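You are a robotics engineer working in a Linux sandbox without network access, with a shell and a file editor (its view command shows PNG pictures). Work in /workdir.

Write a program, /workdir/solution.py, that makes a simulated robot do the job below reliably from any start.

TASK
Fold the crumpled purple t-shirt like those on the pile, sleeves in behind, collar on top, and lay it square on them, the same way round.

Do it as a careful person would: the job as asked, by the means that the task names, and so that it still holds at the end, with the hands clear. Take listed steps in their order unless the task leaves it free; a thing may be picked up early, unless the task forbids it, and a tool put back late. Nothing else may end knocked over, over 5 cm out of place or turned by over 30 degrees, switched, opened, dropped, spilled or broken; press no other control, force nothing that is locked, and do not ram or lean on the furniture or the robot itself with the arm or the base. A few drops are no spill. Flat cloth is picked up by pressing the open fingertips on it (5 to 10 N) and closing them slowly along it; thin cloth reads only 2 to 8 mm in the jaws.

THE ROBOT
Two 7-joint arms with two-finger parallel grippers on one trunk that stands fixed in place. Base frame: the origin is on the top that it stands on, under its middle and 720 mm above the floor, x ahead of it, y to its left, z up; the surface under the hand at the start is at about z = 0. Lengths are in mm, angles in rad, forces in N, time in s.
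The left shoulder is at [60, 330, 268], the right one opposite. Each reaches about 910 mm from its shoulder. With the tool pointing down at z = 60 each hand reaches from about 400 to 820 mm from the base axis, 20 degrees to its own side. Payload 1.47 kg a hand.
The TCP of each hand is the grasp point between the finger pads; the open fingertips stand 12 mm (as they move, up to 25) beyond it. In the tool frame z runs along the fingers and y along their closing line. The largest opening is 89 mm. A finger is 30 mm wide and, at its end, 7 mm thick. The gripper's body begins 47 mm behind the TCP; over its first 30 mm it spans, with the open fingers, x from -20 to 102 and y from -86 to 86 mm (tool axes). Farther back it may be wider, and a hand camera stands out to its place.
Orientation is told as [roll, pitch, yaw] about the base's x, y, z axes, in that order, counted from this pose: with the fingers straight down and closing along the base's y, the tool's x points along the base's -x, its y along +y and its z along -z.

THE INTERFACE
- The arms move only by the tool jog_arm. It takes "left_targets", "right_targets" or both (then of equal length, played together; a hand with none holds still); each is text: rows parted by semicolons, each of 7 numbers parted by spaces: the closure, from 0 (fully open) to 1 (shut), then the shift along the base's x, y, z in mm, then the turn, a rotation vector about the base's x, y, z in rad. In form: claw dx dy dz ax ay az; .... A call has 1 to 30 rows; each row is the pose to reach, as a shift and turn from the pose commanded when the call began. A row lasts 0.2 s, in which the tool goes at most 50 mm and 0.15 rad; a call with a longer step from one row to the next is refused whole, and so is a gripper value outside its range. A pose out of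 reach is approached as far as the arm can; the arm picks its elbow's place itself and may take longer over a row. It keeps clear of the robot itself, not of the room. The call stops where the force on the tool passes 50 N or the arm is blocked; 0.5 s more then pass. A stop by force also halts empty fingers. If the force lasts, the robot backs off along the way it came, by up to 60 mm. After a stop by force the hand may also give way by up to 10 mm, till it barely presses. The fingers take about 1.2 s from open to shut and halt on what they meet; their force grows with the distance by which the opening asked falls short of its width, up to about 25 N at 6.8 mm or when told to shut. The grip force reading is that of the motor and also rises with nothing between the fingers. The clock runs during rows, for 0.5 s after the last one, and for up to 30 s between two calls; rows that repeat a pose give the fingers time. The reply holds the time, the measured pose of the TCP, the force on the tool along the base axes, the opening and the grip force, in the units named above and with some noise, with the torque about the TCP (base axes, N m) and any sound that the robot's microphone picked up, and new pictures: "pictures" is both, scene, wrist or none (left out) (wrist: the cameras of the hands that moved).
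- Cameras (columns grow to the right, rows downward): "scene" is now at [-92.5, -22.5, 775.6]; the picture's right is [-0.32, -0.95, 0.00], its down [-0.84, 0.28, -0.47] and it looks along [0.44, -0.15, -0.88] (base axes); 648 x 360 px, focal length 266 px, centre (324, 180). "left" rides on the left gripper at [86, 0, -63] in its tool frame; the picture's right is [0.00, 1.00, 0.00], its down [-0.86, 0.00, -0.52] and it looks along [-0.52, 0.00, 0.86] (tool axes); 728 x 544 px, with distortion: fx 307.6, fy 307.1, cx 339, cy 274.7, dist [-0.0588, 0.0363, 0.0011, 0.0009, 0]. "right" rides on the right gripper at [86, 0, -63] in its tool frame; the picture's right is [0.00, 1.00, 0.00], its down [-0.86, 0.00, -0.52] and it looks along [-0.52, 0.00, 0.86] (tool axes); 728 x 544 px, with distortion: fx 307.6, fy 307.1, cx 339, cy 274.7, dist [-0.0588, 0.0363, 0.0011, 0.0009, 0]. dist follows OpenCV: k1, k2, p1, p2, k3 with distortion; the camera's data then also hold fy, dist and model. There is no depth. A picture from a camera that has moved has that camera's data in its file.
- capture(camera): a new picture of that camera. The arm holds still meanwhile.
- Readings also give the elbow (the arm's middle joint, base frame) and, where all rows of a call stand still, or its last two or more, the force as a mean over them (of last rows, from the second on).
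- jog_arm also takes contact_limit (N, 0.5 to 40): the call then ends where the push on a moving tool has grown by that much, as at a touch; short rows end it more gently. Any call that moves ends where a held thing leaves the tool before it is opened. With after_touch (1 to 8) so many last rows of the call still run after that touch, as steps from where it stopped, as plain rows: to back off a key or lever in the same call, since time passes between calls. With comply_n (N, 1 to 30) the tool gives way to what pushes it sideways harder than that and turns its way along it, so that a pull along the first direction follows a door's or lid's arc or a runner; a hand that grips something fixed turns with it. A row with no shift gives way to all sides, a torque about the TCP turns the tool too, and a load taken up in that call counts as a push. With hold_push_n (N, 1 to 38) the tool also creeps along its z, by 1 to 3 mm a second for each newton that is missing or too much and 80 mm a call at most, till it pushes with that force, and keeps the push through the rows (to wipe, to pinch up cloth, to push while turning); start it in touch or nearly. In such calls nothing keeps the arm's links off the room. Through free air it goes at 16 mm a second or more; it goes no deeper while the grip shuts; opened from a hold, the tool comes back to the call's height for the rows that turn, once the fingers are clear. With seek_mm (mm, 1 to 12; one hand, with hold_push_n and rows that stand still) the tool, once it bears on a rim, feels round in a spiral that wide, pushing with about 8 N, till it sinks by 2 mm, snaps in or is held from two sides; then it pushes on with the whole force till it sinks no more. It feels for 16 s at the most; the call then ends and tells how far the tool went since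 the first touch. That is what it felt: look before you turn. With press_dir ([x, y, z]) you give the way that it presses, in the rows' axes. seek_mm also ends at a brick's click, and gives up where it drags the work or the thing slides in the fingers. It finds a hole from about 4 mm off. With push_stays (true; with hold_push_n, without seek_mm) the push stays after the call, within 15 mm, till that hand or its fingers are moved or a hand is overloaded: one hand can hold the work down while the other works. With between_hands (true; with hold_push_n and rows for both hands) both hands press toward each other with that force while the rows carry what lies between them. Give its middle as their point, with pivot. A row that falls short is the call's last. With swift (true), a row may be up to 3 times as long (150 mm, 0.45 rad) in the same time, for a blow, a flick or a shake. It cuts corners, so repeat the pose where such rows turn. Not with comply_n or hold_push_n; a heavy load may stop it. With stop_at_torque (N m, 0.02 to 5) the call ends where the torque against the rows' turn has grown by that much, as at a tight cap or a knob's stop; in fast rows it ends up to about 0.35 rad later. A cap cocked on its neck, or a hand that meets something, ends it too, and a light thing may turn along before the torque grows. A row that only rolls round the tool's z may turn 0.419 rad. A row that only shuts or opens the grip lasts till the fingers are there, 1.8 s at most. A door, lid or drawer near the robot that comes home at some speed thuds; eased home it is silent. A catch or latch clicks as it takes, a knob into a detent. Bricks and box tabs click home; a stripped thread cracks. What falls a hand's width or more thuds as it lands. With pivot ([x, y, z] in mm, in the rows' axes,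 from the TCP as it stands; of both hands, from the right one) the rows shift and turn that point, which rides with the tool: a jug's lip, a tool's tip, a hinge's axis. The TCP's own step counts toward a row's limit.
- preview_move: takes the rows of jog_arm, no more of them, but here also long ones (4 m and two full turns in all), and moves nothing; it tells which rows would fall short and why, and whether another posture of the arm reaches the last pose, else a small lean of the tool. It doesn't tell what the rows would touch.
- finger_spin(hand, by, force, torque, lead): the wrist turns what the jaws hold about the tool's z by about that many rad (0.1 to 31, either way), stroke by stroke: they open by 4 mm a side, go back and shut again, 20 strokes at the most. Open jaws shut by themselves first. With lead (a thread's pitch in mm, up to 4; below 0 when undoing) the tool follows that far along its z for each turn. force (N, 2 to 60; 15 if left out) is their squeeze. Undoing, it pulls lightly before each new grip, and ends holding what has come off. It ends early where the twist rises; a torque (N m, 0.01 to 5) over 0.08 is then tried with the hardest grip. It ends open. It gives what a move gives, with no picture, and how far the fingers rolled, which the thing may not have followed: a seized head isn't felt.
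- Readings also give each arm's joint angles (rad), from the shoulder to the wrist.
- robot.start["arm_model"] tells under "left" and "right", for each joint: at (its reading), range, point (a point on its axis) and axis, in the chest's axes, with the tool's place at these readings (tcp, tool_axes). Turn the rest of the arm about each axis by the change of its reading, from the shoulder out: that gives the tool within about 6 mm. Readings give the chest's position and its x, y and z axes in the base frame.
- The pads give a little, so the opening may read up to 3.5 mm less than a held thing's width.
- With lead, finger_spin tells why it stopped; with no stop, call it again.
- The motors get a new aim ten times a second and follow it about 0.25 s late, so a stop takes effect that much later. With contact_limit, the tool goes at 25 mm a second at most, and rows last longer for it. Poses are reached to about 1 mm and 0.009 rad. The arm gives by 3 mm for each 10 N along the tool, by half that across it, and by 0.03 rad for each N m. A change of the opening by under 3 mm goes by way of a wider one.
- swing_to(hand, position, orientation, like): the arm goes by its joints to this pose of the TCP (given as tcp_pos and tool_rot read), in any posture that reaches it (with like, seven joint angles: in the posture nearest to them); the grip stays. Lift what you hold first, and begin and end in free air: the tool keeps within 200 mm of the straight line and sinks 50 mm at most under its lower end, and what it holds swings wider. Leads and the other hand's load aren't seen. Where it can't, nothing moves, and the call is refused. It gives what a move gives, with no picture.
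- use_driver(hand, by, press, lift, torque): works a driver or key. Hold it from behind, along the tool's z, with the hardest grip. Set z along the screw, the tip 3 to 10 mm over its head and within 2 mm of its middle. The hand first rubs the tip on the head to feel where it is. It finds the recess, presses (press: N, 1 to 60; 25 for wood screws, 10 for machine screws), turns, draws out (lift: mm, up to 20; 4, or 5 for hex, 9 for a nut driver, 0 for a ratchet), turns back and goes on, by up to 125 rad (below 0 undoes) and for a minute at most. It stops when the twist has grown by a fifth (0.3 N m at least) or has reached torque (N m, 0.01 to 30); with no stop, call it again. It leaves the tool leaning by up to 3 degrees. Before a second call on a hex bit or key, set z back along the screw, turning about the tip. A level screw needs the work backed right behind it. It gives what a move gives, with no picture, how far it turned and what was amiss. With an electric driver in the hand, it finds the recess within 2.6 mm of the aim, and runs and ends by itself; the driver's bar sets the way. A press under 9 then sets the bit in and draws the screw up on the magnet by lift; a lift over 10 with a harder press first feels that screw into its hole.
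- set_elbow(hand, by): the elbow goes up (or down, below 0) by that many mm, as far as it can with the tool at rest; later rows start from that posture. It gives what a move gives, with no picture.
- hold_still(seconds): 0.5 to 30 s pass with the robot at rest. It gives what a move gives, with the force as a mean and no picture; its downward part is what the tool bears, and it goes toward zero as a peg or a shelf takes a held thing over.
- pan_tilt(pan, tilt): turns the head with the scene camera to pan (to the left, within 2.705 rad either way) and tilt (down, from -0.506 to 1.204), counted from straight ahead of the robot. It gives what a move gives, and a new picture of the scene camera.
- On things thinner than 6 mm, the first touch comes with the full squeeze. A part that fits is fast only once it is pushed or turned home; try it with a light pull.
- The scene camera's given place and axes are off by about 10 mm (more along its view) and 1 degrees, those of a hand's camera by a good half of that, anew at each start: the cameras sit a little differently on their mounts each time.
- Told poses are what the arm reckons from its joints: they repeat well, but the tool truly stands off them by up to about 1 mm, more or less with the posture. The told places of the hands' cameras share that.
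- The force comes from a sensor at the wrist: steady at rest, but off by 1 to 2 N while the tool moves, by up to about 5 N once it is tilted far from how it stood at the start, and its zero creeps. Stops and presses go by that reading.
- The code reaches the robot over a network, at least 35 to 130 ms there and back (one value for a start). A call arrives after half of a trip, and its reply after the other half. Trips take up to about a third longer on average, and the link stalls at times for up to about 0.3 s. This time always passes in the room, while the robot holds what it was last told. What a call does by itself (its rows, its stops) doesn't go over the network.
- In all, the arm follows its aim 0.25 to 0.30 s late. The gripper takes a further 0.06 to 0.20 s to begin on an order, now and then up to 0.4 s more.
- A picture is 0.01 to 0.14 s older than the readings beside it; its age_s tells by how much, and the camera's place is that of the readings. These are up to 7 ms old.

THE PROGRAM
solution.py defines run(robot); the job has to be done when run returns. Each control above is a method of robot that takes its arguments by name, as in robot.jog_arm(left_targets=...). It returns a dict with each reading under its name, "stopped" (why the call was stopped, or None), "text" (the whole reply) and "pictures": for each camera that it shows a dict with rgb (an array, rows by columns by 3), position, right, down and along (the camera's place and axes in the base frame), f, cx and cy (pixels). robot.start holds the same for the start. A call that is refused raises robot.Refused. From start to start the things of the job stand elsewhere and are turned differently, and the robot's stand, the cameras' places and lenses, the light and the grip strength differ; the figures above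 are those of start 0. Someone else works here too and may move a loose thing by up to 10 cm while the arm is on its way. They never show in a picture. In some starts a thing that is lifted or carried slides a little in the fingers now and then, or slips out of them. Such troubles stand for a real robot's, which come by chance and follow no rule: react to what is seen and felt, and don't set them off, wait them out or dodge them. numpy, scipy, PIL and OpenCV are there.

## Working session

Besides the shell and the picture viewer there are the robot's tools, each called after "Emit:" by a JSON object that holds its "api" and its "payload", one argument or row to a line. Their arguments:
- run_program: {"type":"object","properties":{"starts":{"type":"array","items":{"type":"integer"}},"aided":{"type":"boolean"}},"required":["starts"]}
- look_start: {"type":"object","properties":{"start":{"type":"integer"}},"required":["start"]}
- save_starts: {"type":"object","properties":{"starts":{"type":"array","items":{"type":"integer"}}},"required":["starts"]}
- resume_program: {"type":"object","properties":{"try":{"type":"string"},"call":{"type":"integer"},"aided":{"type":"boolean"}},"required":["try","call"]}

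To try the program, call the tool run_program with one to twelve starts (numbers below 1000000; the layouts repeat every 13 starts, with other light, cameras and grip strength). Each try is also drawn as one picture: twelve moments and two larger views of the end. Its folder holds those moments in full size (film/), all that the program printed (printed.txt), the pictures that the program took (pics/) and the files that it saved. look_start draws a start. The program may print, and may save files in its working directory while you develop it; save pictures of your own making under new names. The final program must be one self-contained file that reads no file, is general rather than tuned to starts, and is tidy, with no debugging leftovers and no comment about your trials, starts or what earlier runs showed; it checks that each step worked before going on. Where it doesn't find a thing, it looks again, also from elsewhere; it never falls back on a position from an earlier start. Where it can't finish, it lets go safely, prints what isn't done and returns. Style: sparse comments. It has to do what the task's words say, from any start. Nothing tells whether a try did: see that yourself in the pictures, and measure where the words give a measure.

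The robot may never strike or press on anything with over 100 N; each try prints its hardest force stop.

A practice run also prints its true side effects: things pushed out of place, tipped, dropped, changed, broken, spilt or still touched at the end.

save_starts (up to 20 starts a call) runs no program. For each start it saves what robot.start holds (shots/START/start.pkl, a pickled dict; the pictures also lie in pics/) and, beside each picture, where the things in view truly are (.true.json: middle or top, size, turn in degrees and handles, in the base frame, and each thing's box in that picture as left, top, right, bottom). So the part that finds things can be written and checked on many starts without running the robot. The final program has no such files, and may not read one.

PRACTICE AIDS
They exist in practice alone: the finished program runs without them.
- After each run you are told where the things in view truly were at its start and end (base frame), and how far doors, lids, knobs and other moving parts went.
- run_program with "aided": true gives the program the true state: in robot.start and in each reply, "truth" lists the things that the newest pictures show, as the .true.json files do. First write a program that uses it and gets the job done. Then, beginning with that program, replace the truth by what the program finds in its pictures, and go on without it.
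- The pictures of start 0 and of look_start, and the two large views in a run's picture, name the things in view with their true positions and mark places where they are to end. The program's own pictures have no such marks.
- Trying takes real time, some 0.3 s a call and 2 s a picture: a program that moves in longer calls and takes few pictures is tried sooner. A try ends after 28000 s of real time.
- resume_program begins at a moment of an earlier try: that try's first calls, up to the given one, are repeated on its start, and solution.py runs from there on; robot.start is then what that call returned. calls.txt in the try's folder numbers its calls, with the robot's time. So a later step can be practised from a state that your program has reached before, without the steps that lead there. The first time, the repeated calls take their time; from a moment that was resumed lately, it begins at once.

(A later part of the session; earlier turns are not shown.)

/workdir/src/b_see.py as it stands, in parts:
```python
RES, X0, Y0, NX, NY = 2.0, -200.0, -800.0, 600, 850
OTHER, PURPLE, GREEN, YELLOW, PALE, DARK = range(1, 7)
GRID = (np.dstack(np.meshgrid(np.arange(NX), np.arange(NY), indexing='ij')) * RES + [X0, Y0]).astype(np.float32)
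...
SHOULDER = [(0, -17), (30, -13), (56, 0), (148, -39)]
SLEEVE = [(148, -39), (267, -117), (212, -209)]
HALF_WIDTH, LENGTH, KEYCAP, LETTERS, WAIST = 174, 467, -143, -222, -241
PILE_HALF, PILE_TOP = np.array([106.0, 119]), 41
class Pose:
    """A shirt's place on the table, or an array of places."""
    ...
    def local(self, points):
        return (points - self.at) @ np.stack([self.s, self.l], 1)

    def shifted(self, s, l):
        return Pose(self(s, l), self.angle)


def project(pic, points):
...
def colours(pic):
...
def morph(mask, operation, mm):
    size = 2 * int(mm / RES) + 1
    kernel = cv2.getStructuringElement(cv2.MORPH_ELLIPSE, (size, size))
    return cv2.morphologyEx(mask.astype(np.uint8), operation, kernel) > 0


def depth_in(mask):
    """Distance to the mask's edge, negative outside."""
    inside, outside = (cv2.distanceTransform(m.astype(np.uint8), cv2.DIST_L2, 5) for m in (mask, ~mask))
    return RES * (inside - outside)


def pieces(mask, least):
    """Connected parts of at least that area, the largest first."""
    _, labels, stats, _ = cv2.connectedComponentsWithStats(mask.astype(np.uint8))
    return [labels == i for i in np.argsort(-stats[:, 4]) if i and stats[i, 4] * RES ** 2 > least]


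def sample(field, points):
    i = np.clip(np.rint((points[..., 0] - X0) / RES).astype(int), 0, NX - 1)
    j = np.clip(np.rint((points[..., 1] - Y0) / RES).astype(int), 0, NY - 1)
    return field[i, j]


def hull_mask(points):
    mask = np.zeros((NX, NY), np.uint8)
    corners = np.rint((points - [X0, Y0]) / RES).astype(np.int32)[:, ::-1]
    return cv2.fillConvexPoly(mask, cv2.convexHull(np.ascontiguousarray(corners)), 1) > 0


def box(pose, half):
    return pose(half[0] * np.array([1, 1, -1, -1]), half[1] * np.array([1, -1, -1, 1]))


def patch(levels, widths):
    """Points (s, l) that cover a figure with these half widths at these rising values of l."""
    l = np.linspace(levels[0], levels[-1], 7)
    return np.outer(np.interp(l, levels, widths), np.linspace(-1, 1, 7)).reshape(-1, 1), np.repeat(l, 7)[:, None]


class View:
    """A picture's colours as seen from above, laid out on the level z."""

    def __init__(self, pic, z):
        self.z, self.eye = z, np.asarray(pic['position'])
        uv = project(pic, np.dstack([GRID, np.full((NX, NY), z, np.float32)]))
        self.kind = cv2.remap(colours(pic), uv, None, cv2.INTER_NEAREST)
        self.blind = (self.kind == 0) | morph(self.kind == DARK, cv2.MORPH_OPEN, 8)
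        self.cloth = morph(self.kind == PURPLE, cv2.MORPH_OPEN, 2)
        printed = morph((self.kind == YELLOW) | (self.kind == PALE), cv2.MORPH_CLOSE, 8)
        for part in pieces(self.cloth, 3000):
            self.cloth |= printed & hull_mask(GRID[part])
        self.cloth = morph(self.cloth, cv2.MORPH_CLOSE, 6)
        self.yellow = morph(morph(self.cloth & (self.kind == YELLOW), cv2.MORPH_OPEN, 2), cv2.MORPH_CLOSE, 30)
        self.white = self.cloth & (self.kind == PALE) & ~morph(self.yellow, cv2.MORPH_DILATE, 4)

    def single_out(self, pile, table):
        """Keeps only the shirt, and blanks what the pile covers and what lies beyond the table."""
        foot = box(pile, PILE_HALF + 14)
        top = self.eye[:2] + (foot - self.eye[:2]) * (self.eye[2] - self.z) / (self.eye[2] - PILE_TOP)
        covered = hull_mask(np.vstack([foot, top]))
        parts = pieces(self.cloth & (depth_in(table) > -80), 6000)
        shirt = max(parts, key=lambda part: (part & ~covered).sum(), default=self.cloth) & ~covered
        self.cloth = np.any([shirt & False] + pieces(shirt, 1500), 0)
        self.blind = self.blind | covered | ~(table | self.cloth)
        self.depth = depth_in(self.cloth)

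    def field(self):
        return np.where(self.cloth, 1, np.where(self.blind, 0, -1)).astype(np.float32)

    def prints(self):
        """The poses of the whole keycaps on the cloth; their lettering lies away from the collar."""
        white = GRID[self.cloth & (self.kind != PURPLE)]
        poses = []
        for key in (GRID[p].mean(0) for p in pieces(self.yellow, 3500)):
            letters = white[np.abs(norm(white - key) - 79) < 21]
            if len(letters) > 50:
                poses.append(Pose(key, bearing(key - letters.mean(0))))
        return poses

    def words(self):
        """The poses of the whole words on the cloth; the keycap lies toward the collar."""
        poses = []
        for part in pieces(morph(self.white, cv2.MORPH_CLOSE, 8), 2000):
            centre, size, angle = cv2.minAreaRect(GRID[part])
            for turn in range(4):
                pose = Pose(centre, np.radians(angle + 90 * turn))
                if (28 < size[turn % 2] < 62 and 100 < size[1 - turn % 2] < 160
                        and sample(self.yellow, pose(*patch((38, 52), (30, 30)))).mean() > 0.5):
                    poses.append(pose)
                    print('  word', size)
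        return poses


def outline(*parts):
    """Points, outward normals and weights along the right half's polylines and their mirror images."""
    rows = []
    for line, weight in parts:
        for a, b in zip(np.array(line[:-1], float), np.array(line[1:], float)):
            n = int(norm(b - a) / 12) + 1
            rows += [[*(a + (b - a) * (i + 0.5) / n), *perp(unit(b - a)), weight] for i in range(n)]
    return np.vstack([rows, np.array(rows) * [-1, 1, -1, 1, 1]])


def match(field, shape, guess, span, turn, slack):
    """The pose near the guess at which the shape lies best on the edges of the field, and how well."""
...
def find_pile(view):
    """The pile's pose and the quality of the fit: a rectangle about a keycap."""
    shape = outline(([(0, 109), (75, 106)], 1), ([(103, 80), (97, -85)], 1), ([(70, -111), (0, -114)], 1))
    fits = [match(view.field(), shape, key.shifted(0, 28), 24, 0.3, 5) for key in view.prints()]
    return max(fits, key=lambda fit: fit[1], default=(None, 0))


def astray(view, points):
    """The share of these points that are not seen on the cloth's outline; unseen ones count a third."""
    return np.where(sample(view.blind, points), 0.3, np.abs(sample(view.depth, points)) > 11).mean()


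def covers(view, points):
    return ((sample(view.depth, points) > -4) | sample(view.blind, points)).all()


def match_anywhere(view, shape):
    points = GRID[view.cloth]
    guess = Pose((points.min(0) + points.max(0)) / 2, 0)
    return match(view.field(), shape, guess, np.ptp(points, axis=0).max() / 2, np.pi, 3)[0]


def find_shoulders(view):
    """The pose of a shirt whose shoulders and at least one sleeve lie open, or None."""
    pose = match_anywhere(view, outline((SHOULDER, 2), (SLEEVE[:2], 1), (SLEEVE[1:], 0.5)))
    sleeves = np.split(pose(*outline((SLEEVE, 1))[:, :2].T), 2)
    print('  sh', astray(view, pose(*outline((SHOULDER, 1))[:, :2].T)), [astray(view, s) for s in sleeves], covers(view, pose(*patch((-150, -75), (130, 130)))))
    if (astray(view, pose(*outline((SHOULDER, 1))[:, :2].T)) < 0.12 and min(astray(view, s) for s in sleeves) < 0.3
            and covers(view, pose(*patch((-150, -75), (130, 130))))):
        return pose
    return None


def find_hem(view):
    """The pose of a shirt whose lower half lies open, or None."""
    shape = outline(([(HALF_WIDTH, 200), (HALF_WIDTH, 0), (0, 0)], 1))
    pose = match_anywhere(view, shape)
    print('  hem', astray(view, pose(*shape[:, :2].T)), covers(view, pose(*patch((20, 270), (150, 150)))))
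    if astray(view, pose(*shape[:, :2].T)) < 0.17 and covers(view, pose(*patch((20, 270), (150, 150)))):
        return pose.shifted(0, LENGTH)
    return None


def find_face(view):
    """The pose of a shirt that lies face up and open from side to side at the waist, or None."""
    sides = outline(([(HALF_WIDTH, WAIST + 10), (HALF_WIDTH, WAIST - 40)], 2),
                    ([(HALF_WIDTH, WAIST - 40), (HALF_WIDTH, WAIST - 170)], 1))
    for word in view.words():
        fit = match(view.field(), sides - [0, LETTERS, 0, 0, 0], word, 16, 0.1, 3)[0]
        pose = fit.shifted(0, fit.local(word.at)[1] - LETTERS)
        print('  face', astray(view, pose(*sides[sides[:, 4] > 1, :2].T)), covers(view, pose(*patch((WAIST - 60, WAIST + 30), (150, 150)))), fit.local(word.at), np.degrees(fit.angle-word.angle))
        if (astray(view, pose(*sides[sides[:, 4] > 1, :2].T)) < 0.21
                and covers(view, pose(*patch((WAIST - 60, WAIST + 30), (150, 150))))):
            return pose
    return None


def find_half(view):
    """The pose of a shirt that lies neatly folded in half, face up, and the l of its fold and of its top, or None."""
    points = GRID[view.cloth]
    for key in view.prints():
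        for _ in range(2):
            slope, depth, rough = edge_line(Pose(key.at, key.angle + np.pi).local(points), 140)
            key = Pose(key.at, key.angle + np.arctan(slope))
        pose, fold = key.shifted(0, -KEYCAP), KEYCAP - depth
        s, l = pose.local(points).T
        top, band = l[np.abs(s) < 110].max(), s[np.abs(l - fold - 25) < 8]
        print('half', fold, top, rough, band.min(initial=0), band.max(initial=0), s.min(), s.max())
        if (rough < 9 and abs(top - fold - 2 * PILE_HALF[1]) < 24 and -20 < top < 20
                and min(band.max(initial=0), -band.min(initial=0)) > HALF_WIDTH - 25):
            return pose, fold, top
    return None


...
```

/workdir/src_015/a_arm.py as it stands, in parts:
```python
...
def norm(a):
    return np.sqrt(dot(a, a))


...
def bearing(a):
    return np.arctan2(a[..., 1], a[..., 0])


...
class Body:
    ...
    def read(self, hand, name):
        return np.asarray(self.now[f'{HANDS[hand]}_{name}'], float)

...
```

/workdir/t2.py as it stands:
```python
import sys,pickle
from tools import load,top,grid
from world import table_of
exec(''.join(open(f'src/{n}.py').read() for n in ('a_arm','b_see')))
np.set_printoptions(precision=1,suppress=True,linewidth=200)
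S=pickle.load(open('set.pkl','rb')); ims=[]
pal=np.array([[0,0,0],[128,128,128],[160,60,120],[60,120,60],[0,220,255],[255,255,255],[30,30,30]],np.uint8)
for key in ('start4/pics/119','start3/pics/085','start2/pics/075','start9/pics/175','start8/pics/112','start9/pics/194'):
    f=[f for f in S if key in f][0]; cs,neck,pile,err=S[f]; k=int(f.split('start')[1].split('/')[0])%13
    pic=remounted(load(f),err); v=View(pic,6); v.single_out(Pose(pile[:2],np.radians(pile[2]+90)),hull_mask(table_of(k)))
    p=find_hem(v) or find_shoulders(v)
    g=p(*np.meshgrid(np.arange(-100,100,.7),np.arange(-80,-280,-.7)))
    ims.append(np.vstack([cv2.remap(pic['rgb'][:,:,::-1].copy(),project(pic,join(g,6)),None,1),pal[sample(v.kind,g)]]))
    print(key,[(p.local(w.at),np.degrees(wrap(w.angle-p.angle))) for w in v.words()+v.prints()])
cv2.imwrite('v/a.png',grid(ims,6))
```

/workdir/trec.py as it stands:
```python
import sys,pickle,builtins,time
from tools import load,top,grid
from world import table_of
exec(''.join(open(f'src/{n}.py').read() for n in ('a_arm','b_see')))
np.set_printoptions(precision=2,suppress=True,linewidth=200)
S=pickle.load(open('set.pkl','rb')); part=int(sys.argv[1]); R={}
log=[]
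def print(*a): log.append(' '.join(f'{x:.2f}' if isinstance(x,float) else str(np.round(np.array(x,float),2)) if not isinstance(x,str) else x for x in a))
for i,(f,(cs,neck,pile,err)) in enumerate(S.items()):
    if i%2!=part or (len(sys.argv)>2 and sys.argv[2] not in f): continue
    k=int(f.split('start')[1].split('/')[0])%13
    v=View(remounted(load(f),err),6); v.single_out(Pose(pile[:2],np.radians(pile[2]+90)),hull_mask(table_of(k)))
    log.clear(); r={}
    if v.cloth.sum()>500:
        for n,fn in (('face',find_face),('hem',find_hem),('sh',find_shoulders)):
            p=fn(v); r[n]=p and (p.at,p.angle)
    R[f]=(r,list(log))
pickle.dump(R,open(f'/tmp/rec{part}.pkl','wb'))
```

View /workdir/v/a.png

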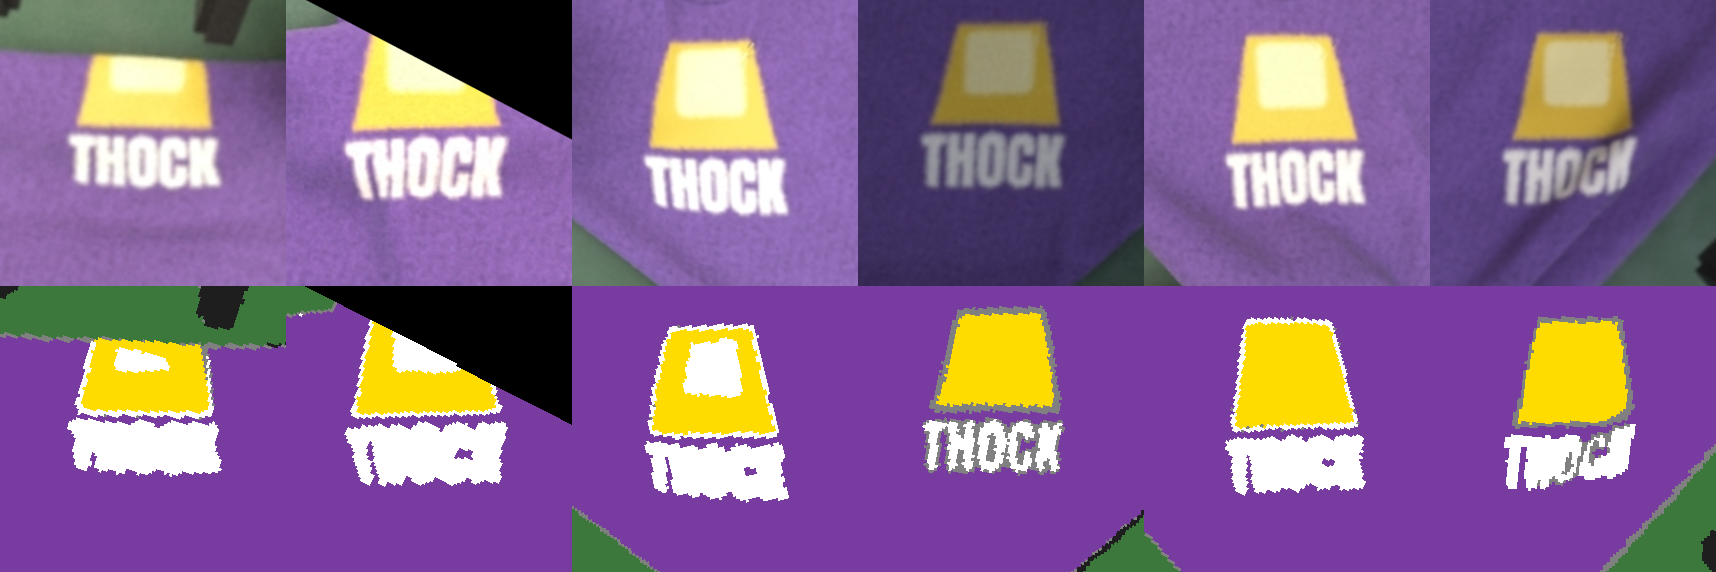

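```bash
cd /workdir && python - <<'E'
p='/workdir/src/b_see.py'; s=open(p).read()
old=s[s.index("class View:"):s.index("def outline(")]
new='''class View:
    """The colours of some pictures as seen from above, laid out on the level z; later ones fill gaps in the first."""

    def __init__(self, pics, z):
        self.z, self.eyes = z, [np.asarray(pic['position']) for pic in pics]
        self.kind, self.blind = np.zeros((NX, NY), np.uint8), np.ones((NX, NY), bool)
        for pic in pics:
            uv = project(pic, np.dstack([GRID, np.full((NX, NY), z, np.float32)]))
            kind = cv2.remap(colours(pic), uv, None, cv2.INTER_NEAREST)
            seen = ~morph((kind == 0) | morph(kind == DARK, cv2.MORPH_OPEN, 6), cv2.MORPH_DILATE, 4)
            self.kind, self.blind = np.where(self.blind & seen, kind, self.kind), self.blind & ~seen
        self.cloth = morph(self.kind == PURPLE, cv2.MORPH_OPEN, 2)
        printed = morph((self.kind == YELLOW) | (self.kind == PALE), cv2.MORPH_CLOSE, 8)
        for part in pieces(self.cloth, 3000):
            self.cloth |= printed & hull_mask(GRID[part])
        self.cloth = morph(self.cloth, cv2.MORPH_CLOSE, 6)
        self.yellow = morph(morph(self.cloth & (self.kind == YELLOW), cv2.MORPH_OPEN, 2), cv2.MORPH_CLOSE, 30)
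        self.white = self.cloth & (self.kind != PURPLE) & ~morph(self.yellow, cv2.MORPH_DILATE, 4)

    def single_out(self, pile, table):
        """Keeps only the shirt, and blanks what the pile covers and what lies beyond the table."""
        foot = box(pile, PILE_HALF + 14)
        tops = [eye[:2] + (foot - eye[:2]) * (eye[2] - self.z) / (eye[2] - PILE_TOP) for eye in self.eyes]
        covered = hull_mask(np.vstack([foot, *tops]))
        parts = pieces(self.cloth & (depth_in(table) > -80), 6000)
        shirt = max(parts, key=lambda part: (part & ~covered).sum(), default=covered) & ~covered
        self.cloth = np.any([shirt & False] + pieces(shirt, 2000), 0)
        self.cut_off = (morph(self.cloth, cv2.MORPH_DILATE, 8) & self.blind & ~covered).sum() > 40
        self.blind = self.blind | covered | ~(table | self.cloth)
        self.depth = depth_in(self.cloth)

    def field(self):
        return np.where(self.cloth, 1, np.where(self.blind, 0, -1)).astype(np.float32)

    def words(self):
        """The poses of the whole words on the cloth; the keycap lies toward the collar."""
        poses = []
        for part in pieces(morph(morph(self.white, cv2.MORPH_OPEN, 2), cv2.MORPH_CLOSE, 8), 2000):
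            centre, size, angle = cv2.minAreaRect(GRID[part])
            for turn in range(4):
                pose = Pose(centre, np.radians(angle + 90 * turn))
                if (24 < size[turn % 2] < 62 and 80 < size[1 - turn % 2] < 160
                        and sample(self.yellow, pose(*patch((32, 46), (28, 28)))).mean() > 0.5):
                    poses.append(pose)
        return poses

    def keycaps(self):
        """The poses of the whole keycaps on the cloth; their lettering lies away from the collar."""
        poses, white = [], GRID[self.white]
        for key in (GRID[part].mean(0) for part in pieces(self.yellow, 3500)):
            letters = white[np.abs(norm(white - key) - 70) < 30]
            if len(letters) > 50:
                poses.append(Pose(key, bearing(key - letters.mean(0))))
        return poses


'''
s=s.replace(old,new).replace("view.prints()","view.keycaps()").replace("-143, -222, -241","-143, -194, -241")
old=s[s.index("def find_shoulders"):s.index("def find_half")]
new='''def find_shoulders(view):
    """The pose of a shirt whose shoulders and at least one sleeve lie open, or None."""
    pose = match_anywhere(view, outline((SHOULDER, 2), (SLEEVE[:2], 1), (SLEEVE[1:], 0.5)))
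    shoulders, sleeves = (pose(*outline((line, 1))[:, :2].T) for line in (SHOULDER, SLEEVE))
    if (astray(view, shoulders) < 0.21 and min(astray(view, sleeve) for sleeve in np.split(sleeves, 2)) < 0.2
            and covers(view, pose(*patch((-150, -75), (120, 120))))):
        return pose
    return None


def find_hem(view):
    """The pose of a shirt whose lower half lies open, or None."""
    shape = outline(([(HALF_WIDTH, 200), (HALF_WIDTH, 0), (0, 0)], 1))
    pose = match_anywhere(view, shape)
    if astray(view, pose(*shape[:, :2].T)) < 0.13 and covers(view, pose(*patch((20, 270), (150, 150)))):
        return pose.shifted(0, LENGTH)
    return None


def find_face(view):
    """The pose of a shirt that lies face up and open from side to side at the waist, or None."""
    sides = outline(([(HALF_WIDTH, WAIST + 10), (HALF_WIDTH, WAIST - 40)], 2),
                    ([(HALF_WIDTH, WAIST - 40), (HALF_WIDTH, WAIST - 190)], 1))
    for word in view.words():
        fit = match(view.field(), sides - [0, LETTERS, 0, 0, 0], word, 16, 0.16, 3)[0]
        pose = fit.shifted(0, fit.local(word.at)[1] - LETTERS)
        if (astray(view, pose(*sides[sides[:, 4] > 1, :2].T)) < 0.21
                and covers(view, pose(*patch((WAIST - 60, WAIST + 30), (150, 150))))):
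            return pose
    return None


'''
s=s.replace(old,new)
open(p,'w').write(s)
E
sed -i 's/View(remounted(load(f),err),6)/View([remounted(load(f),err)],6)/' trec.py; sed -i 's/View(pic,6)/View([pic],6)/; s/v.prints/v.keycaps/' t2.py; python t2.py | grep -v '^  '; cat tcal2.py | head -20; cat world.py
```

```text
start4/pics/119 [(array([   1. , -192.7]), np.float64(-1.7374716319484234)), (array([   1.9, -143.8]), np.float64(-0.22077329752350133))]
start3/pics/085 [(array([  -2.3, -196.9]), np.float64(-0.27271391710472215))]
start2/pics/075 [(array([-236.8,  315.9]), np.float64(-121.49410628689807)), (array([   0.7, -209.8]), np.float64(-0.53034591092153)), (array([-182. ,  283.7]), np.float64(-119.50034458455917)), (array([  -2.9, -149. ]), np.float64(5.748713773413216))]
from tcal import *
ims=[]
for k in (0,1,2,3,4,5,7,8,9,10,11,12):
    fs=[f for f in sorted(glob.glob(f'runs/014_start{k}/pics/*.png')) if 'scene' not in f][2:]
    t=Pose(T[k][:2],np.radians(T[k][2]+90)); out=[]
    for f in fs[4:6]:
        v=View(load(f),35); P,sc=find_pile(v); out+=[t.local(P.at),round(np.degrees(wrap(P.angle-t.angle)),1),round(sc,2),P.local(v.prints()[0].at), t.local(v.eye[:2]).round()]
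        im=draw(v,0); cv2.polylines(im,[np.array([px(p) for p in box(P,PILE_HALF)])],True,(255,255,0)); ims.append(crop(im,P.at,190))
    print(k,*out,[round(find_pile(View(load(f),35))[1],2) for f in fs[:4]])
cv2.imwrite('v/a.png',grid(ims,8))
ims=[]
for f in sorted(glob.glob('runs/013_*/v_left.png'))+sorted(glob.glob('runs/011_*/a_diag_left.png'))[:4]+sorted(glob.glob('runs/011_*/b_half_left.png'))+sorted(glob.glob('runs/013_*/t0*.png'))[:5]:
    v=View(load(f),4).hide(Pose((555,-299),np.pi)); v.cloth=pieces(v.cloth,3000)[0]; print(f); print(find_shoulders(v) is not None, find_half(v) is not None)
"""Stand-in world: drawn cloth states + kinematics. usage: world.py layouts..."""
import sys,os,time,glob,pickle,runpy,cv2,numpy as np
from fake import Fake,Rot,R0
import tcal as G
from tools import load,grid
V=lambda *a: np.array(a,float)
def table_of(k):
    k=0 if k==6 else k
    f=f'/workdir/v/table{k}.npy'
    if not os.path.exists(f):
        m=np.any([G.morph(G.View(load(p),0).kind==G.GREEN,cv2.MORPH_OPEN,8) for p in glob.glob(f'/workdir/runs/014_start{k}/pics/*.png')],0)
        np.save(f,cv2.boxPoints(cv2.minAreaRect(G.GRID[G.pieces(m,1e5)[0]])))
    return np.load(f)
PU,YE,WH,GR=(120,60,160),(240,200,60),(235,235,235),(70,110,80)
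def mirror(p): return np.array(p+[(-a,b) for a,b in p[::-1]],float)
KEY=[(mirror([(35,-105),(47,-178)]),YE),(mirror([(52,-188),(52,-228)]),WH)]
DIAG=[(np.array([(-172,-467),(-174,-190),(-212,-209),(-267,-117),(-148,-39),(-56,0),(-30,-13),(0,-17),(30,-13),(56,0),(148,-39),(267,-117),(212,-209),(174,-191)],float),PU)]+KEY
HALF=[(mirror([(0,-10),(56,0),(174,-18),(174,-60),(260,-130),(205,-210),(174,-190),(174,-240)]),PU)]+KEY
PILE=[(mirror([(103,-30+3),(101,-250+3)])+[0,27],PU)]+[(p+[0,5],c) for p,c in KEY]
class World(Fake):
    def __init__(s,k):
        super().__init__(k,lambda n:[]); s.table=table_of(k); t=G.T[k]; s.pile=G.Pose(t[:2],np.radians(t[2]+90)); s.k=k
        import json
        c=[t for f in ('scene','left','right') for t in json.load(open(f'/workdir/shots/{k}/pics/000_{f}.true.json'))['things'] if t['name']=='purple t-shirt'][0]
        m=V(*c['centre'][:2]); s.shirt=[(m+0.8*(np.array(c['corners'])[:,:2]-m),PU)]
        s.claw={'left':0,'right':0}; s.path=[]; s.ims=[]; s.rng=np.random.default_rng(k); s.t=0
        s.mount={}
        for h in s.ch:
            p,R=s.pose(h); c=s.start['pictures'][h]; s.mount[h]=(R.T@(c['position']-p),R.T@np.array([c['right'],c['down'],c['along']]).T)
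        s.start['pictures']={h:s.shot(h) for h in ('left','right')}|{'scene':s.start['pictures']['scene']}
    def pose(s,h):
        p,R,_,_=s.ch[h].forward(s.q[h]); return p[0],R[0]
    def render(s,c):
        H,W=c['rgb'].shape[:2]; im=np.full((H,W,3),(200,190,170),np.uint8)
        def fill(P,z,col):
            P=np.concatenate([np.linspace(a,b,25) for a,b in zip(P,np.roll(P,-1,0))])
            d=np.c_[P,np.full(len(P),z)]-c['position']; ax=np.array([c['right'],c['down'],c['along']]); q=d@ax.T
            q[:,2]=np.maximum(q[:,2],np.hypot(q[:,0],q[:,1])/2.2)
            cv2.fillPoly(im,[np.rint(G.project(c,(q@ax+c['position']).astype(np.float32))).astype(np.int32)],col)
        fill(s.table,0,GR)
        for P,col in s.shirt: fill(P,5,col)
        for P,col in PILE: fill(s.pile.shifted(0,110)(*P.T),35,col)
        return dict(c,rgb=im)
    def shot(s,h):
        p,R=s.pose(h); a=R@s.mount[h][1]
        return s.render(dict(s.st['pictures'][h],position=p+R@s.mount[h][0],right=a[:,0],down=a[:,1],along=a[:,2]))
    def capture(s,camera): return dict(text='',stopped=None,pictures={camera:s.shot(camera)})
    def pan_tilt(s,pan,tilt):
        a=V(np.cos(pan)*np.cos(tilt),np.sin(pan)*np.cos(tilt),-np.sin(tilt)); r=V(np.sin(pan),-np.cos(pan),0)
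        return dict(s.reply(),pictures={'scene':s.render(dict(s.st['pictures']['scene'],along=a,right=r,down=np.cross(a,r)))})
    def reply(s):
        r=super().reply(); r['pictures']={}; r['time']=round(s.t,1)
        for h in s.ch: r[h+'_finger_gap']=max(3.,89*(1-s.claw[h]))
        return r
    def swing_to(s,**k): s.t+=2; return super().swing_to(**k)
    def snap(s,label):
        im=np.full((G.NX,G.NY,3),200,np.uint8); P=lambda a:[np.array([G.px(p) for p in a])]
        cv2.fillPoly(im,P(s.table),GR[::-1])
        for A,col in [(s.pile.shifted(0,110)(*A.T),c) for A,c in PILE]+s.shirt: cv2.fillPoly(im,P(A),col[::-1])
        for c in ((60,330),(60,-330),(0,0)): cv2.circle(im,G.px(c),30,(255,255,255),-1)
        for h,col in (('left',(0,0,255)),('right',(255,200,0))):
            A=[p[:2] for hh,p in s.path if hh==h]
            if A: cv2.polylines(im,P(A),False,col,3); cv2.circle(im,G.px(A[0]),8,col,-1)
        im=cv2.resize(im[50:520,100:780][::-1,::-1],None,fx=.4,fy=.4,interpolation=cv2.INTER_AREA); cv2.putText(im,f'{s.k} {label}',(3,14),0,.5,(0,0,0)); s.ims.append(im); s.path=[]
    def jog_arm(s,**k):
        hs=[h for h in s.ch if h+'_targets' in k]; tip=lambda h:s.pose(h)[0]+25*s.pose(h)[1][:,2]
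        was={h:s.claw[h] for h in hs}; p0={h:tip(h) for h in hs}
        for h in hs:
            p,R=s.pose(h); last=np.zeros(7)
            for row in k[h+'_targets'].split(';'):
                v=np.array(row.split(),float); assert np.linalg.norm(v[1:4]-last[1:4])<=50 and (Rot.from_rotvec(v[4:])*Rot.from_rotvec(last[4:]).inv()).magnitude()<=0.15,(v,last)
                last=v; s.q[h]=s.ch[h].solve(s.q[h],p[None]+v[1:4],(Rot.from_rotvec(v[4:]).as_matrix()@R)[None],3,w=V(1,1,.3,1,1,1,1)); s.claw[h]=v[0]
                if v[0]>0.99 or (v[0]==0 and tip(h)[2]<10): s.path.append((h,tip(h)))
        s.t+=0.5+0.2*len(k[hs[0]+'_targets'].split(';'))
        h=hs[0]
        if s.claw[h]==0 and p0[h][2]<10 and tip(h)[2]<10:
            d=(tip(h)-p0[h])[:2]; s.pile=G.Pose(s.pile.at+d-30*G.unit(d),s.pile.angle); s.snap('push')
        if was[h]>.99 and s.claw[h]<.9 and s.path:
            A=[p for hh,p in s.path if hh==h]; d=G.unit((A[-1]-A[-min(5,len(A))])[:2]); at=np.mean([tip(x)[:2] for x in hs],0); F=G.Pose(at,G.bearing(d))
            span=G.norm(tip(hs[0])-tip(hs[-1]))
            if len(hs)==1: s.shirt=[(F(*mirror([(5,15),(90,-200),(90,-380),(10,-490)]).T),PU)]; lab='trail'
            elif span>330:
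                sg=s.rng.choice([1,-1]); u=V(.782,.623)
                s.shirt=[(F(sg*((P-[47.5,-292])@u),-((P-[47.5,-292])@G.perp(u))),c) for P,c in DIAG]; lab='lay'
            elif span>230: s.shirt=[(F.shifted(0,51)(*P.T),c) for P,c in HALF]; lab='half'
            else: s.shirt=[]; lab='side'
            s.snap(lab)
        r=s.reply()
        if k.get('pictures'): r['pictures']={h:s.shot(h) for h in hs}
        return r
if __name__=='__main__':
    rows=[]
    for k in map(int,sys.argv[2:]):
        os.makedirs(f'/tmp/d/start{k}',exist_ok=True); os.chdir(f'/tmp/d/start{k}'); w=World(k); t=time.time()
        g={}; exec(compile(open('/workdir/solution.py').read(),'/workdir/solution.py','exec'),g); g['mount_errors']=lambda shots: np.zeros((2,6)); g['ROUNDS']=8
        g['run'](w); g['_LOG'].close()
        print(k,'real',round(time.time()-t),'sim',round(w.t),' | '.join(l.strip()[:110] for l in open('log.txt') if l[0]!='#' and not l.startswith(('half','shoulders','cpu','hems','side','inspect'))))
        rows+=(w.ims+[np.zeros((188,272,3),np.uint8)]*7)[:7]
    cv2.imwrite('/workdir/v/'+sys.argv[1],grid(rows,7))Traceback (most recent call last):
  File "/workdir/t2.py", line 12, in <module>
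    g=p(*np.meshgrid(np.arange(-100,100,.7),np.arange(-80,-280,-.7)))
TypeError: 'NoneType' object is not callable
```

```bash
cd /workdir && ls && wc -l src/* && cat build.sh && cat src/a_arm.py
```

```text
build.sh
dev
dry5.py
dry7.py
dry8.py
dry9.py
fake.py
mkset.py
mont.py
pics
rounds.py
runs
set.pkl
shots
solution.py
src
src_015
start0
summ.sh
t1.py
t2.py
tcal.py
tcal2.py
tcal3.py
tools.py
trec.py
trec2.py
troom.py
troom2.py
tsee.py
tv.py
v
wall.sh
world.py
  287 src/a_arm.py
  319 src/b_see.py
  181 src/c_plan.py
  392 src/d_job.py
   33 src/p1.py
   61 src/z_dbg.py
 1273 total
cat src/a_arm.py src/b_see.py src/c_plan.py src/d_job.py ${1-src/z_dbg.py} > solution.py; python -m pyflakes solution.py 2>/dev/null; python -c "import ast;ast.parse(open(\"solution.py\").read())"
"""Spreads a crumpled t-shirt, folds it in half, then folds its sides under while laying it on the pile."""
import itertools

import cv2
import numpy as np
from scipy.optimize import least_squares
from scipy.spatial.transform import Rotation

HANDS = ('left', 'right')
LEFT, RIGHT = 0, 1
BOTH = (LEFT, RIGHT)
SIDES = np.array([1.0, -1.0])
SHOULDERS = np.array([[60.0, 330, 268], [60, -330, 268]])
TIP, WRIST, WRIST_OFFSET, UPPER_ARM, FOREARM = 25, 272, 76, 297.7, 351.2
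RADII = np.array([65, 65, 60, 70, 55, 55, 60, 50, 48, 40, 40, 32, 25])

# A hand's state: fingertip x, y, z, the bearing of its camera, and the lean (x, y) of its fingers.
ASIDE = np.array([[340, y, 330, 0, 0, 0] for y in (430, -430)], float)


class Failed(Exception):
    pass


def dot(a, b):
    return np.einsum('...i,...i', a, b)


def norm(a):
    return np.sqrt(dot(a, a))


def unit(a):
    return a / np.maximum(norm(a), 1e-9)[..., None]


def perp(a):
    return a[..., ::-1] * [-1, 1]


def heading(angle):
    return np.stack([np.cos(angle), np.sin(angle)], -1)


def bearing(a):
    return np.arctan2(a[..., 1], a[..., 0])


def wrap(angle):
    return (angle + np.pi) % (2 * np.pi) - np.pi


def join(*parts):
    """Stacks arrays side by side along their last axis, broadcasting the others."""
    parts = [np.atleast_1d(p) for p in parts]
    shape = np.broadcast_shapes(*(p.shape[:-1] for p in parts))
    return np.concatenate([np.broadcast_to(p, shape + p.shape[-1:]) for p in parts], -1, dtype=float)


def column(a):
    return np.asarray(a)[..., None]


def excess(value, easy, limit):
    """0 up to easy, 1 at the limit."""
    return np.maximum((value - easy) / (limit - easy), 0) ** 2


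def turn_about(axis, a, b):
    return np.arctan2(dot(np.cross(a, b), axis), dot(a, b))


class Arm:
    """Elbow-up postures of one arm for an array of states; the fingers lean further where the reach needs it."""

    def __init__(self, hand, state):
        tip, lean = state[..., :3], state[..., 4:]
        shoulder = SHOULDERS[hand]
        out = unit((tip - shoulder)[..., :2])
        for i in range(7):
            angle = column(norm(lean))
            z = join(lean * np.sinc(angle / np.pi), -np.cos(angle))
            wrist = tip - shoulder - WRIST * z
            u = join(-z[..., 2:] * out, column(dot(z[..., :2], out)))
            radius = dot(wrist[..., :2], out)
            if i < 6:
                more = np.maximum(norm(wrist - WRIST_OFFSET * u) - 585, 0) - np.maximum(220 - radius, 0)
                lean = lean + out * column(np.clip(more / 260, -0.3, 0.3))
        for _ in range(3):
            joint = wrist - WRIST_OFFSET * u
            reach, radial = norm(joint), unit(joint[..., :2])
            pitch = np.arctan2(norm(joint[..., :2]), joint[..., 2])
            upper, fore = (np.arccos(np.clip((a * a + reach ** 2 - b * b) / (2 * a * reach), -1, 1))
                           for a, b in ((UPPER_ARM, FOREARM), (FOREARM, UPPER_ARM)))
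            upper, fore = pitch - upper, pitch + fore + 0.2225
            f = join(radial * column(np.sin(fore)), column(np.cos(fore)))
            u = unit(f - z * column(dot(f, z)))
        x = join(heading(state[..., 3]), 0)
        x = x - column(dot(x, z) / (1 - z[..., 2])) * (z - [0, 0, 1])
        y = np.cross(z, x)
        twist = turn_about(f, join(perp(radial), 0), np.cross(f, z))
        bend, roll = np.arccos(np.clip(dot(f, z), -1, 1)), turn_about(z, u, x)
        sign = -SIDES[hand]
        self.joints = np.stack([sign * bearing(radial), upper - 0.1773, 0 * bend, fore - upper + 0.1773,
                                sign * twist, bend, sign * roll], -1)
        self.tcp, self.axes, self.extra_lean = tip - TIP * z, np.stack([x, y, z], -1), lean - state[..., 4:]
        elbow = UPPER_ARM * join(radial * column(np.sin(upper)), column(np.cos(upper)))
        self.balls = shoulder + np.stack(
            [0 * z - [0, 0, 150], 0 * z, elbow / 2, elbow, joint - 235 * f, joint - 120 * f, joint, wrist + 30 * z,
             wrist + 110 * z, wrist + 165 * z + 35 * y, wrist + 165 * z - 35 * y, wrist + 175 * z + 75 * x,
             wrist + 240 * z], -2)
        pole = (norm(self.balls[..., 3:, :2]) - RADII[3:]).min(-1) - 55
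        self.strain = (excess(reach, 590, 635) + excess(radius, 215, 175) + excess(np.abs(roll), 2.4, 2.9)
                       + excess(bend, 0.55, 0.2) + excess(np.abs(twist), 1.2, 2.2) + excess(pole, 45, 5)
                       + excess(norm(self.extra_lean), 0, 2.0))


def clash(left, right):
    gaps = [(norm(right.balls - left.balls[..., i:i + 1, :]) - RADII).min(-1) - r for i, r in enumerate(RADII)]
    return excess(np.min(gaps, 0), 55, 8)


def axis_of(left, right):
    """Bearing from the right hand to the left, on the branch where the arms don't cross."""
    return wrap(bearing(left - right) - np.pi / 2) + np.pi / 2


def two(left, right, z, cameras, lean=(0, 0)):
    """States of both hands; cameras are counted from the line between them, and close hands lean apart."""
    axis, span = axis_of(left, right), norm(left - right)
    inward = sum(np.cos(c) * side < -0.5 for c, side in zip(cameras, SIDES))
    apart = column(np.clip((240 + 40 * inward - span) / 450, 0, 0.3)) * heading(axis)
    return np.stack([join(p, column(z), column(axis + c), lean - side * apart)
                     for p, c, side in zip((left, right), cameras, SIDES)], -2)


def one(hand, at, z, camera, lean=(0, 0)):
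    """States with one hand at work and the other aside."""
    state = join(at, column(z), column(camera), lean)
    return np.stack([state if h == hand else np.broadcast_to(ASIDE[h], state.shape) for h in BOTH], -2)


def blend(a, b, t, hands):
    """States on the way from a to b; two hands turn together about their middle."""
    state = a + (b - a) * np.reshape(t, (-1,) + (1,) * max(a.ndim, b.ndim))
    if len(hands) == 2:
        ends = [(k[..., LEFT, :2], k[..., RIGHT, :2]) for k in np.broadcast_arrays(a, b)]
        axis, span = (np.multiply.outer(t, q - p) + p
                      for p, q in ([axis_of(*e) for e in ends], [norm(e[0] - e[1]) for e in ends]))
        half = column(span / 2) * heading(axis)
        state[..., :2] = state[..., :2].mean(-2, keepdims=True) + half[..., None, :] * SIDES[:, None]
    return state


def effort(hands, keys, relief=None, pinch=True):
    """How hard it is to pass through these states; above about 1 a limit is near."""
    keys = np.broadcast_arrays(*keys)
    path = [keys[0][None]]
    for a, b in zip(keys, keys[1:]):
        path.append(blend(a, b, np.linspace(0, 1, 4 if np.abs(a - b).max() > 330 else 2)[1:], hands))
    path = np.concatenate(path)
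    arms = [Arm(h, path[..., h, :] if h in hands else path[..., h, :].reshape(-1, 6)[0]) for h in BOTH]
    cost = clash(*arms)
    for h in hands:
        arm, state = arms[h], path[..., h, :]
        cost += arm.strain + (state[..., 2] < 75) * excess(norm(arm.extra_lean), 0.1, 0.75)
        cost[1:] += 9 * (np.abs(np.diff(arm.joints[..., 6], axis=0)) > np.pi)
        if relief:
            body = arm.balls[..., 9:12, :]
            cost += excess((body[..., 2] - RADII[9:12] - relief(body)).min(-1), 18, -2)
            cost += excess(state[..., 2] - relief(state), -10, -35)
        if pinch:
            cost[0] += excess(np.abs(arm.axes[0, ..., 2, 1]), 0.03, 0.3)
    return cost.max(0) + 0.3 * cost.mean(0)


def swing_path(hand, a, b, n):
    """States from a to b, round the arm's own base."""
    def polar(s):
        d = s[:2] - SHOULDERS[hand, :2]
        return np.array([norm(d), bearing(d), s[2], wrap(s[3] - bearing(d)), s[4], s[5]])
    p = np.linspace(polar(a), polar(b), n + 1)
    return join(SHOULDERS[hand, :2] + p[:, :1] * heading(p[:, 1]), p[:, 2:3], p[:, 3:4] + p[:, 1:2], p[:, 4:])


class Body:
    """Moves the arms and keeps their newest readings."""
    DOWN = np.diag([-1.0, 1, -1])

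    def __init__(self, robot):
        self.robot, self.now = robot, robot.start
        self.claws = [float(np.clip(1 - self.read(h, 'finger_gap') / 89, 0, 1)) for h in BOTH]

    def read(self, hand, name):
        return np.asarray(self.now[f'{HANDS[hand]}_{name}'], float)

    def call(self, name, **arguments):
        try:
            reply = getattr(self.robot, name)(**arguments)
        except self.robot.Refused as refusal:
            raise Failed(f'{name} was refused: {refusal}')
        if 'left_tcp_pos' in reply:
            self.now = reply
        return reply

    def axes(self, hand):
        return Rotation.from_euler('xyz', self.read(hand, 'tool_rot')).as_matrix() @ self.DOWN

    def state(self):
        rows = []
        for h in BOTH:
            x, _, z = self.axes(h).T
            level = x + x[2] / (1 - z[2]) * (z - [0, 0, 1])
            rows.append([*(self.read(h, 'tcp_pos') + TIP * z), bearing(level),
                         *(unit(z[:2]) * np.arccos(np.clip(-z[2], -1, 1)))])
        return np.array(rows)

    def swing(self, hand, state):
        arm = Arm(hand, state)
        orientation = Rotation.from_matrix(arm.axes @ self.DOWN).as_euler('xyz')
        reply = self.call('swing_to', hand=HANDS[hand], position=arm.tcp.tolist(), orientation=orientation.tolist(),
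                          like=np.clip(arm.joints, -3, 3).tolist())
        if reply['stopped']:
            raise Failed(f'a swing was stopped: {reply["stopped"]}')

    def settle(self, hands):
        """Brings the elbows back up where they have drifted."""
        for h, state in enumerate(self.state()):
            if h in hands and abs(self.read(h, 'joint angles')[2]) > 0.3:
                try:
                    self.swing(h, state)
                except Failed:
                    pass

    def travel(self, goal, detour=True):
        """Takes the empty hands to the goal through free air, one after the other."""
        now = self.state()
        left, right = (Arm(h, swing_path(h, now[h], goal[h], 10)[1:]) for h in BOTH)
        risks = [max(clash(left, Arm(RIGHT, r[RIGHT])).max(), clash(Arm(LEFT, l[LEFT]), right).max())
                 for l, r in ((goal, now), (now, goal))]
        if min(risks) > 0.6 and detour:
            self.travel(ASIDE, False)
            return self.travel(goal, False)
        for h in BOTH if risks[0] <= risks[1] else BOTH[::-1]:
            way = norm(goal[h, :3] - now[h, :3]) + 270 * norm(goal[h, 4:] - now[h, 4:])
            if way > 8 or abs(wrap(goal[h, 3] - now[h, 3])) > 0.05:
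                for state in swing_path(h, now[h], goal[h], int(way / 330) + 1)[1:]:
                    self.swing(h, state)

    def jog(self, hands, rows, **options):
        """Plays rows of (closure, tcp, axes) for each hand."""
        base = {h: (self.read(h, 'tcp_pos'), self.axes(h)) for h in hands}
        for first in range(0, len(rows[hands[0]]), 30):
            targets = {}
            for h in hands:
                part, (p0, r0) = rows[h][first:first + 30], base[h]
                targets[f'{HANDS[h]}_targets'] = ';'.join(
                    ' '.join(f'{v:.4f}' for v in (c, *(p - p0), *Rotation.from_matrix(r @ r0.T).as_rotvec()))
                    for c, p, r in part)
                self.claws[h], base[h] = part[-1][0], part[-1][1:]
            reply = self.call('jog_arm', **targets, **options)
            if reply['stopped']:
                raise Failed(f'a move was stopped: {reply["stopped"]}')
            if 'hold_push_n' not in options and any(norm(self.read(h, 'tcp_pos') - base[h][0]) > 20 for h in hands):
                raise Failed('a move fell short')
        return reply

    def glide(self, hands, keys, claw=None, step=32, rest=0, **options):
        """Moves the hands together through the given states."""
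        last, rows = self.state(), {h: [] for h in hands}
        last[:, 3] = keys[0][:, 3] + wrap(last[:, 3] - keys[0][:, 3])
        for key in keys:
            t = np.linspace(0, 1, 41)
            arms = [Arm(h, blend(last, key, t, hands)[:, h]) for h in hands]
            pace = np.max([np.maximum(norm(np.diff(a.tcp, axis=0)) / step,
                                      norm(np.diff(a.axes, axis=0).reshape(-1, 9)) / 0.16) for a in arms], 0)
            done = np.r_[0, np.cumsum(pace + 1e-6)]
            t = np.interp(np.linspace(0, done[-1], int(done[-1]) + 2)[1:], done, t)
            for h in hands:
                arm = Arm(h, blend(last, key, t, hands)[:, h])
                rows[h] += [(self.claws[h] if claw is None else claw, p, r) for p, r in zip(arm.tcp, arm.axes)]
            last = key
        return self.jog(hands, {h: rows[h] + rows[h][-1:] * rest for h in hands}, **options)

    def grip(self, hands, closures, **options):
        return self.jog(hands, {h: [(c, self.read(h, 'tcp_pos'), self.axes(h)) for c in closures] for h in hands},
                        **options)
```

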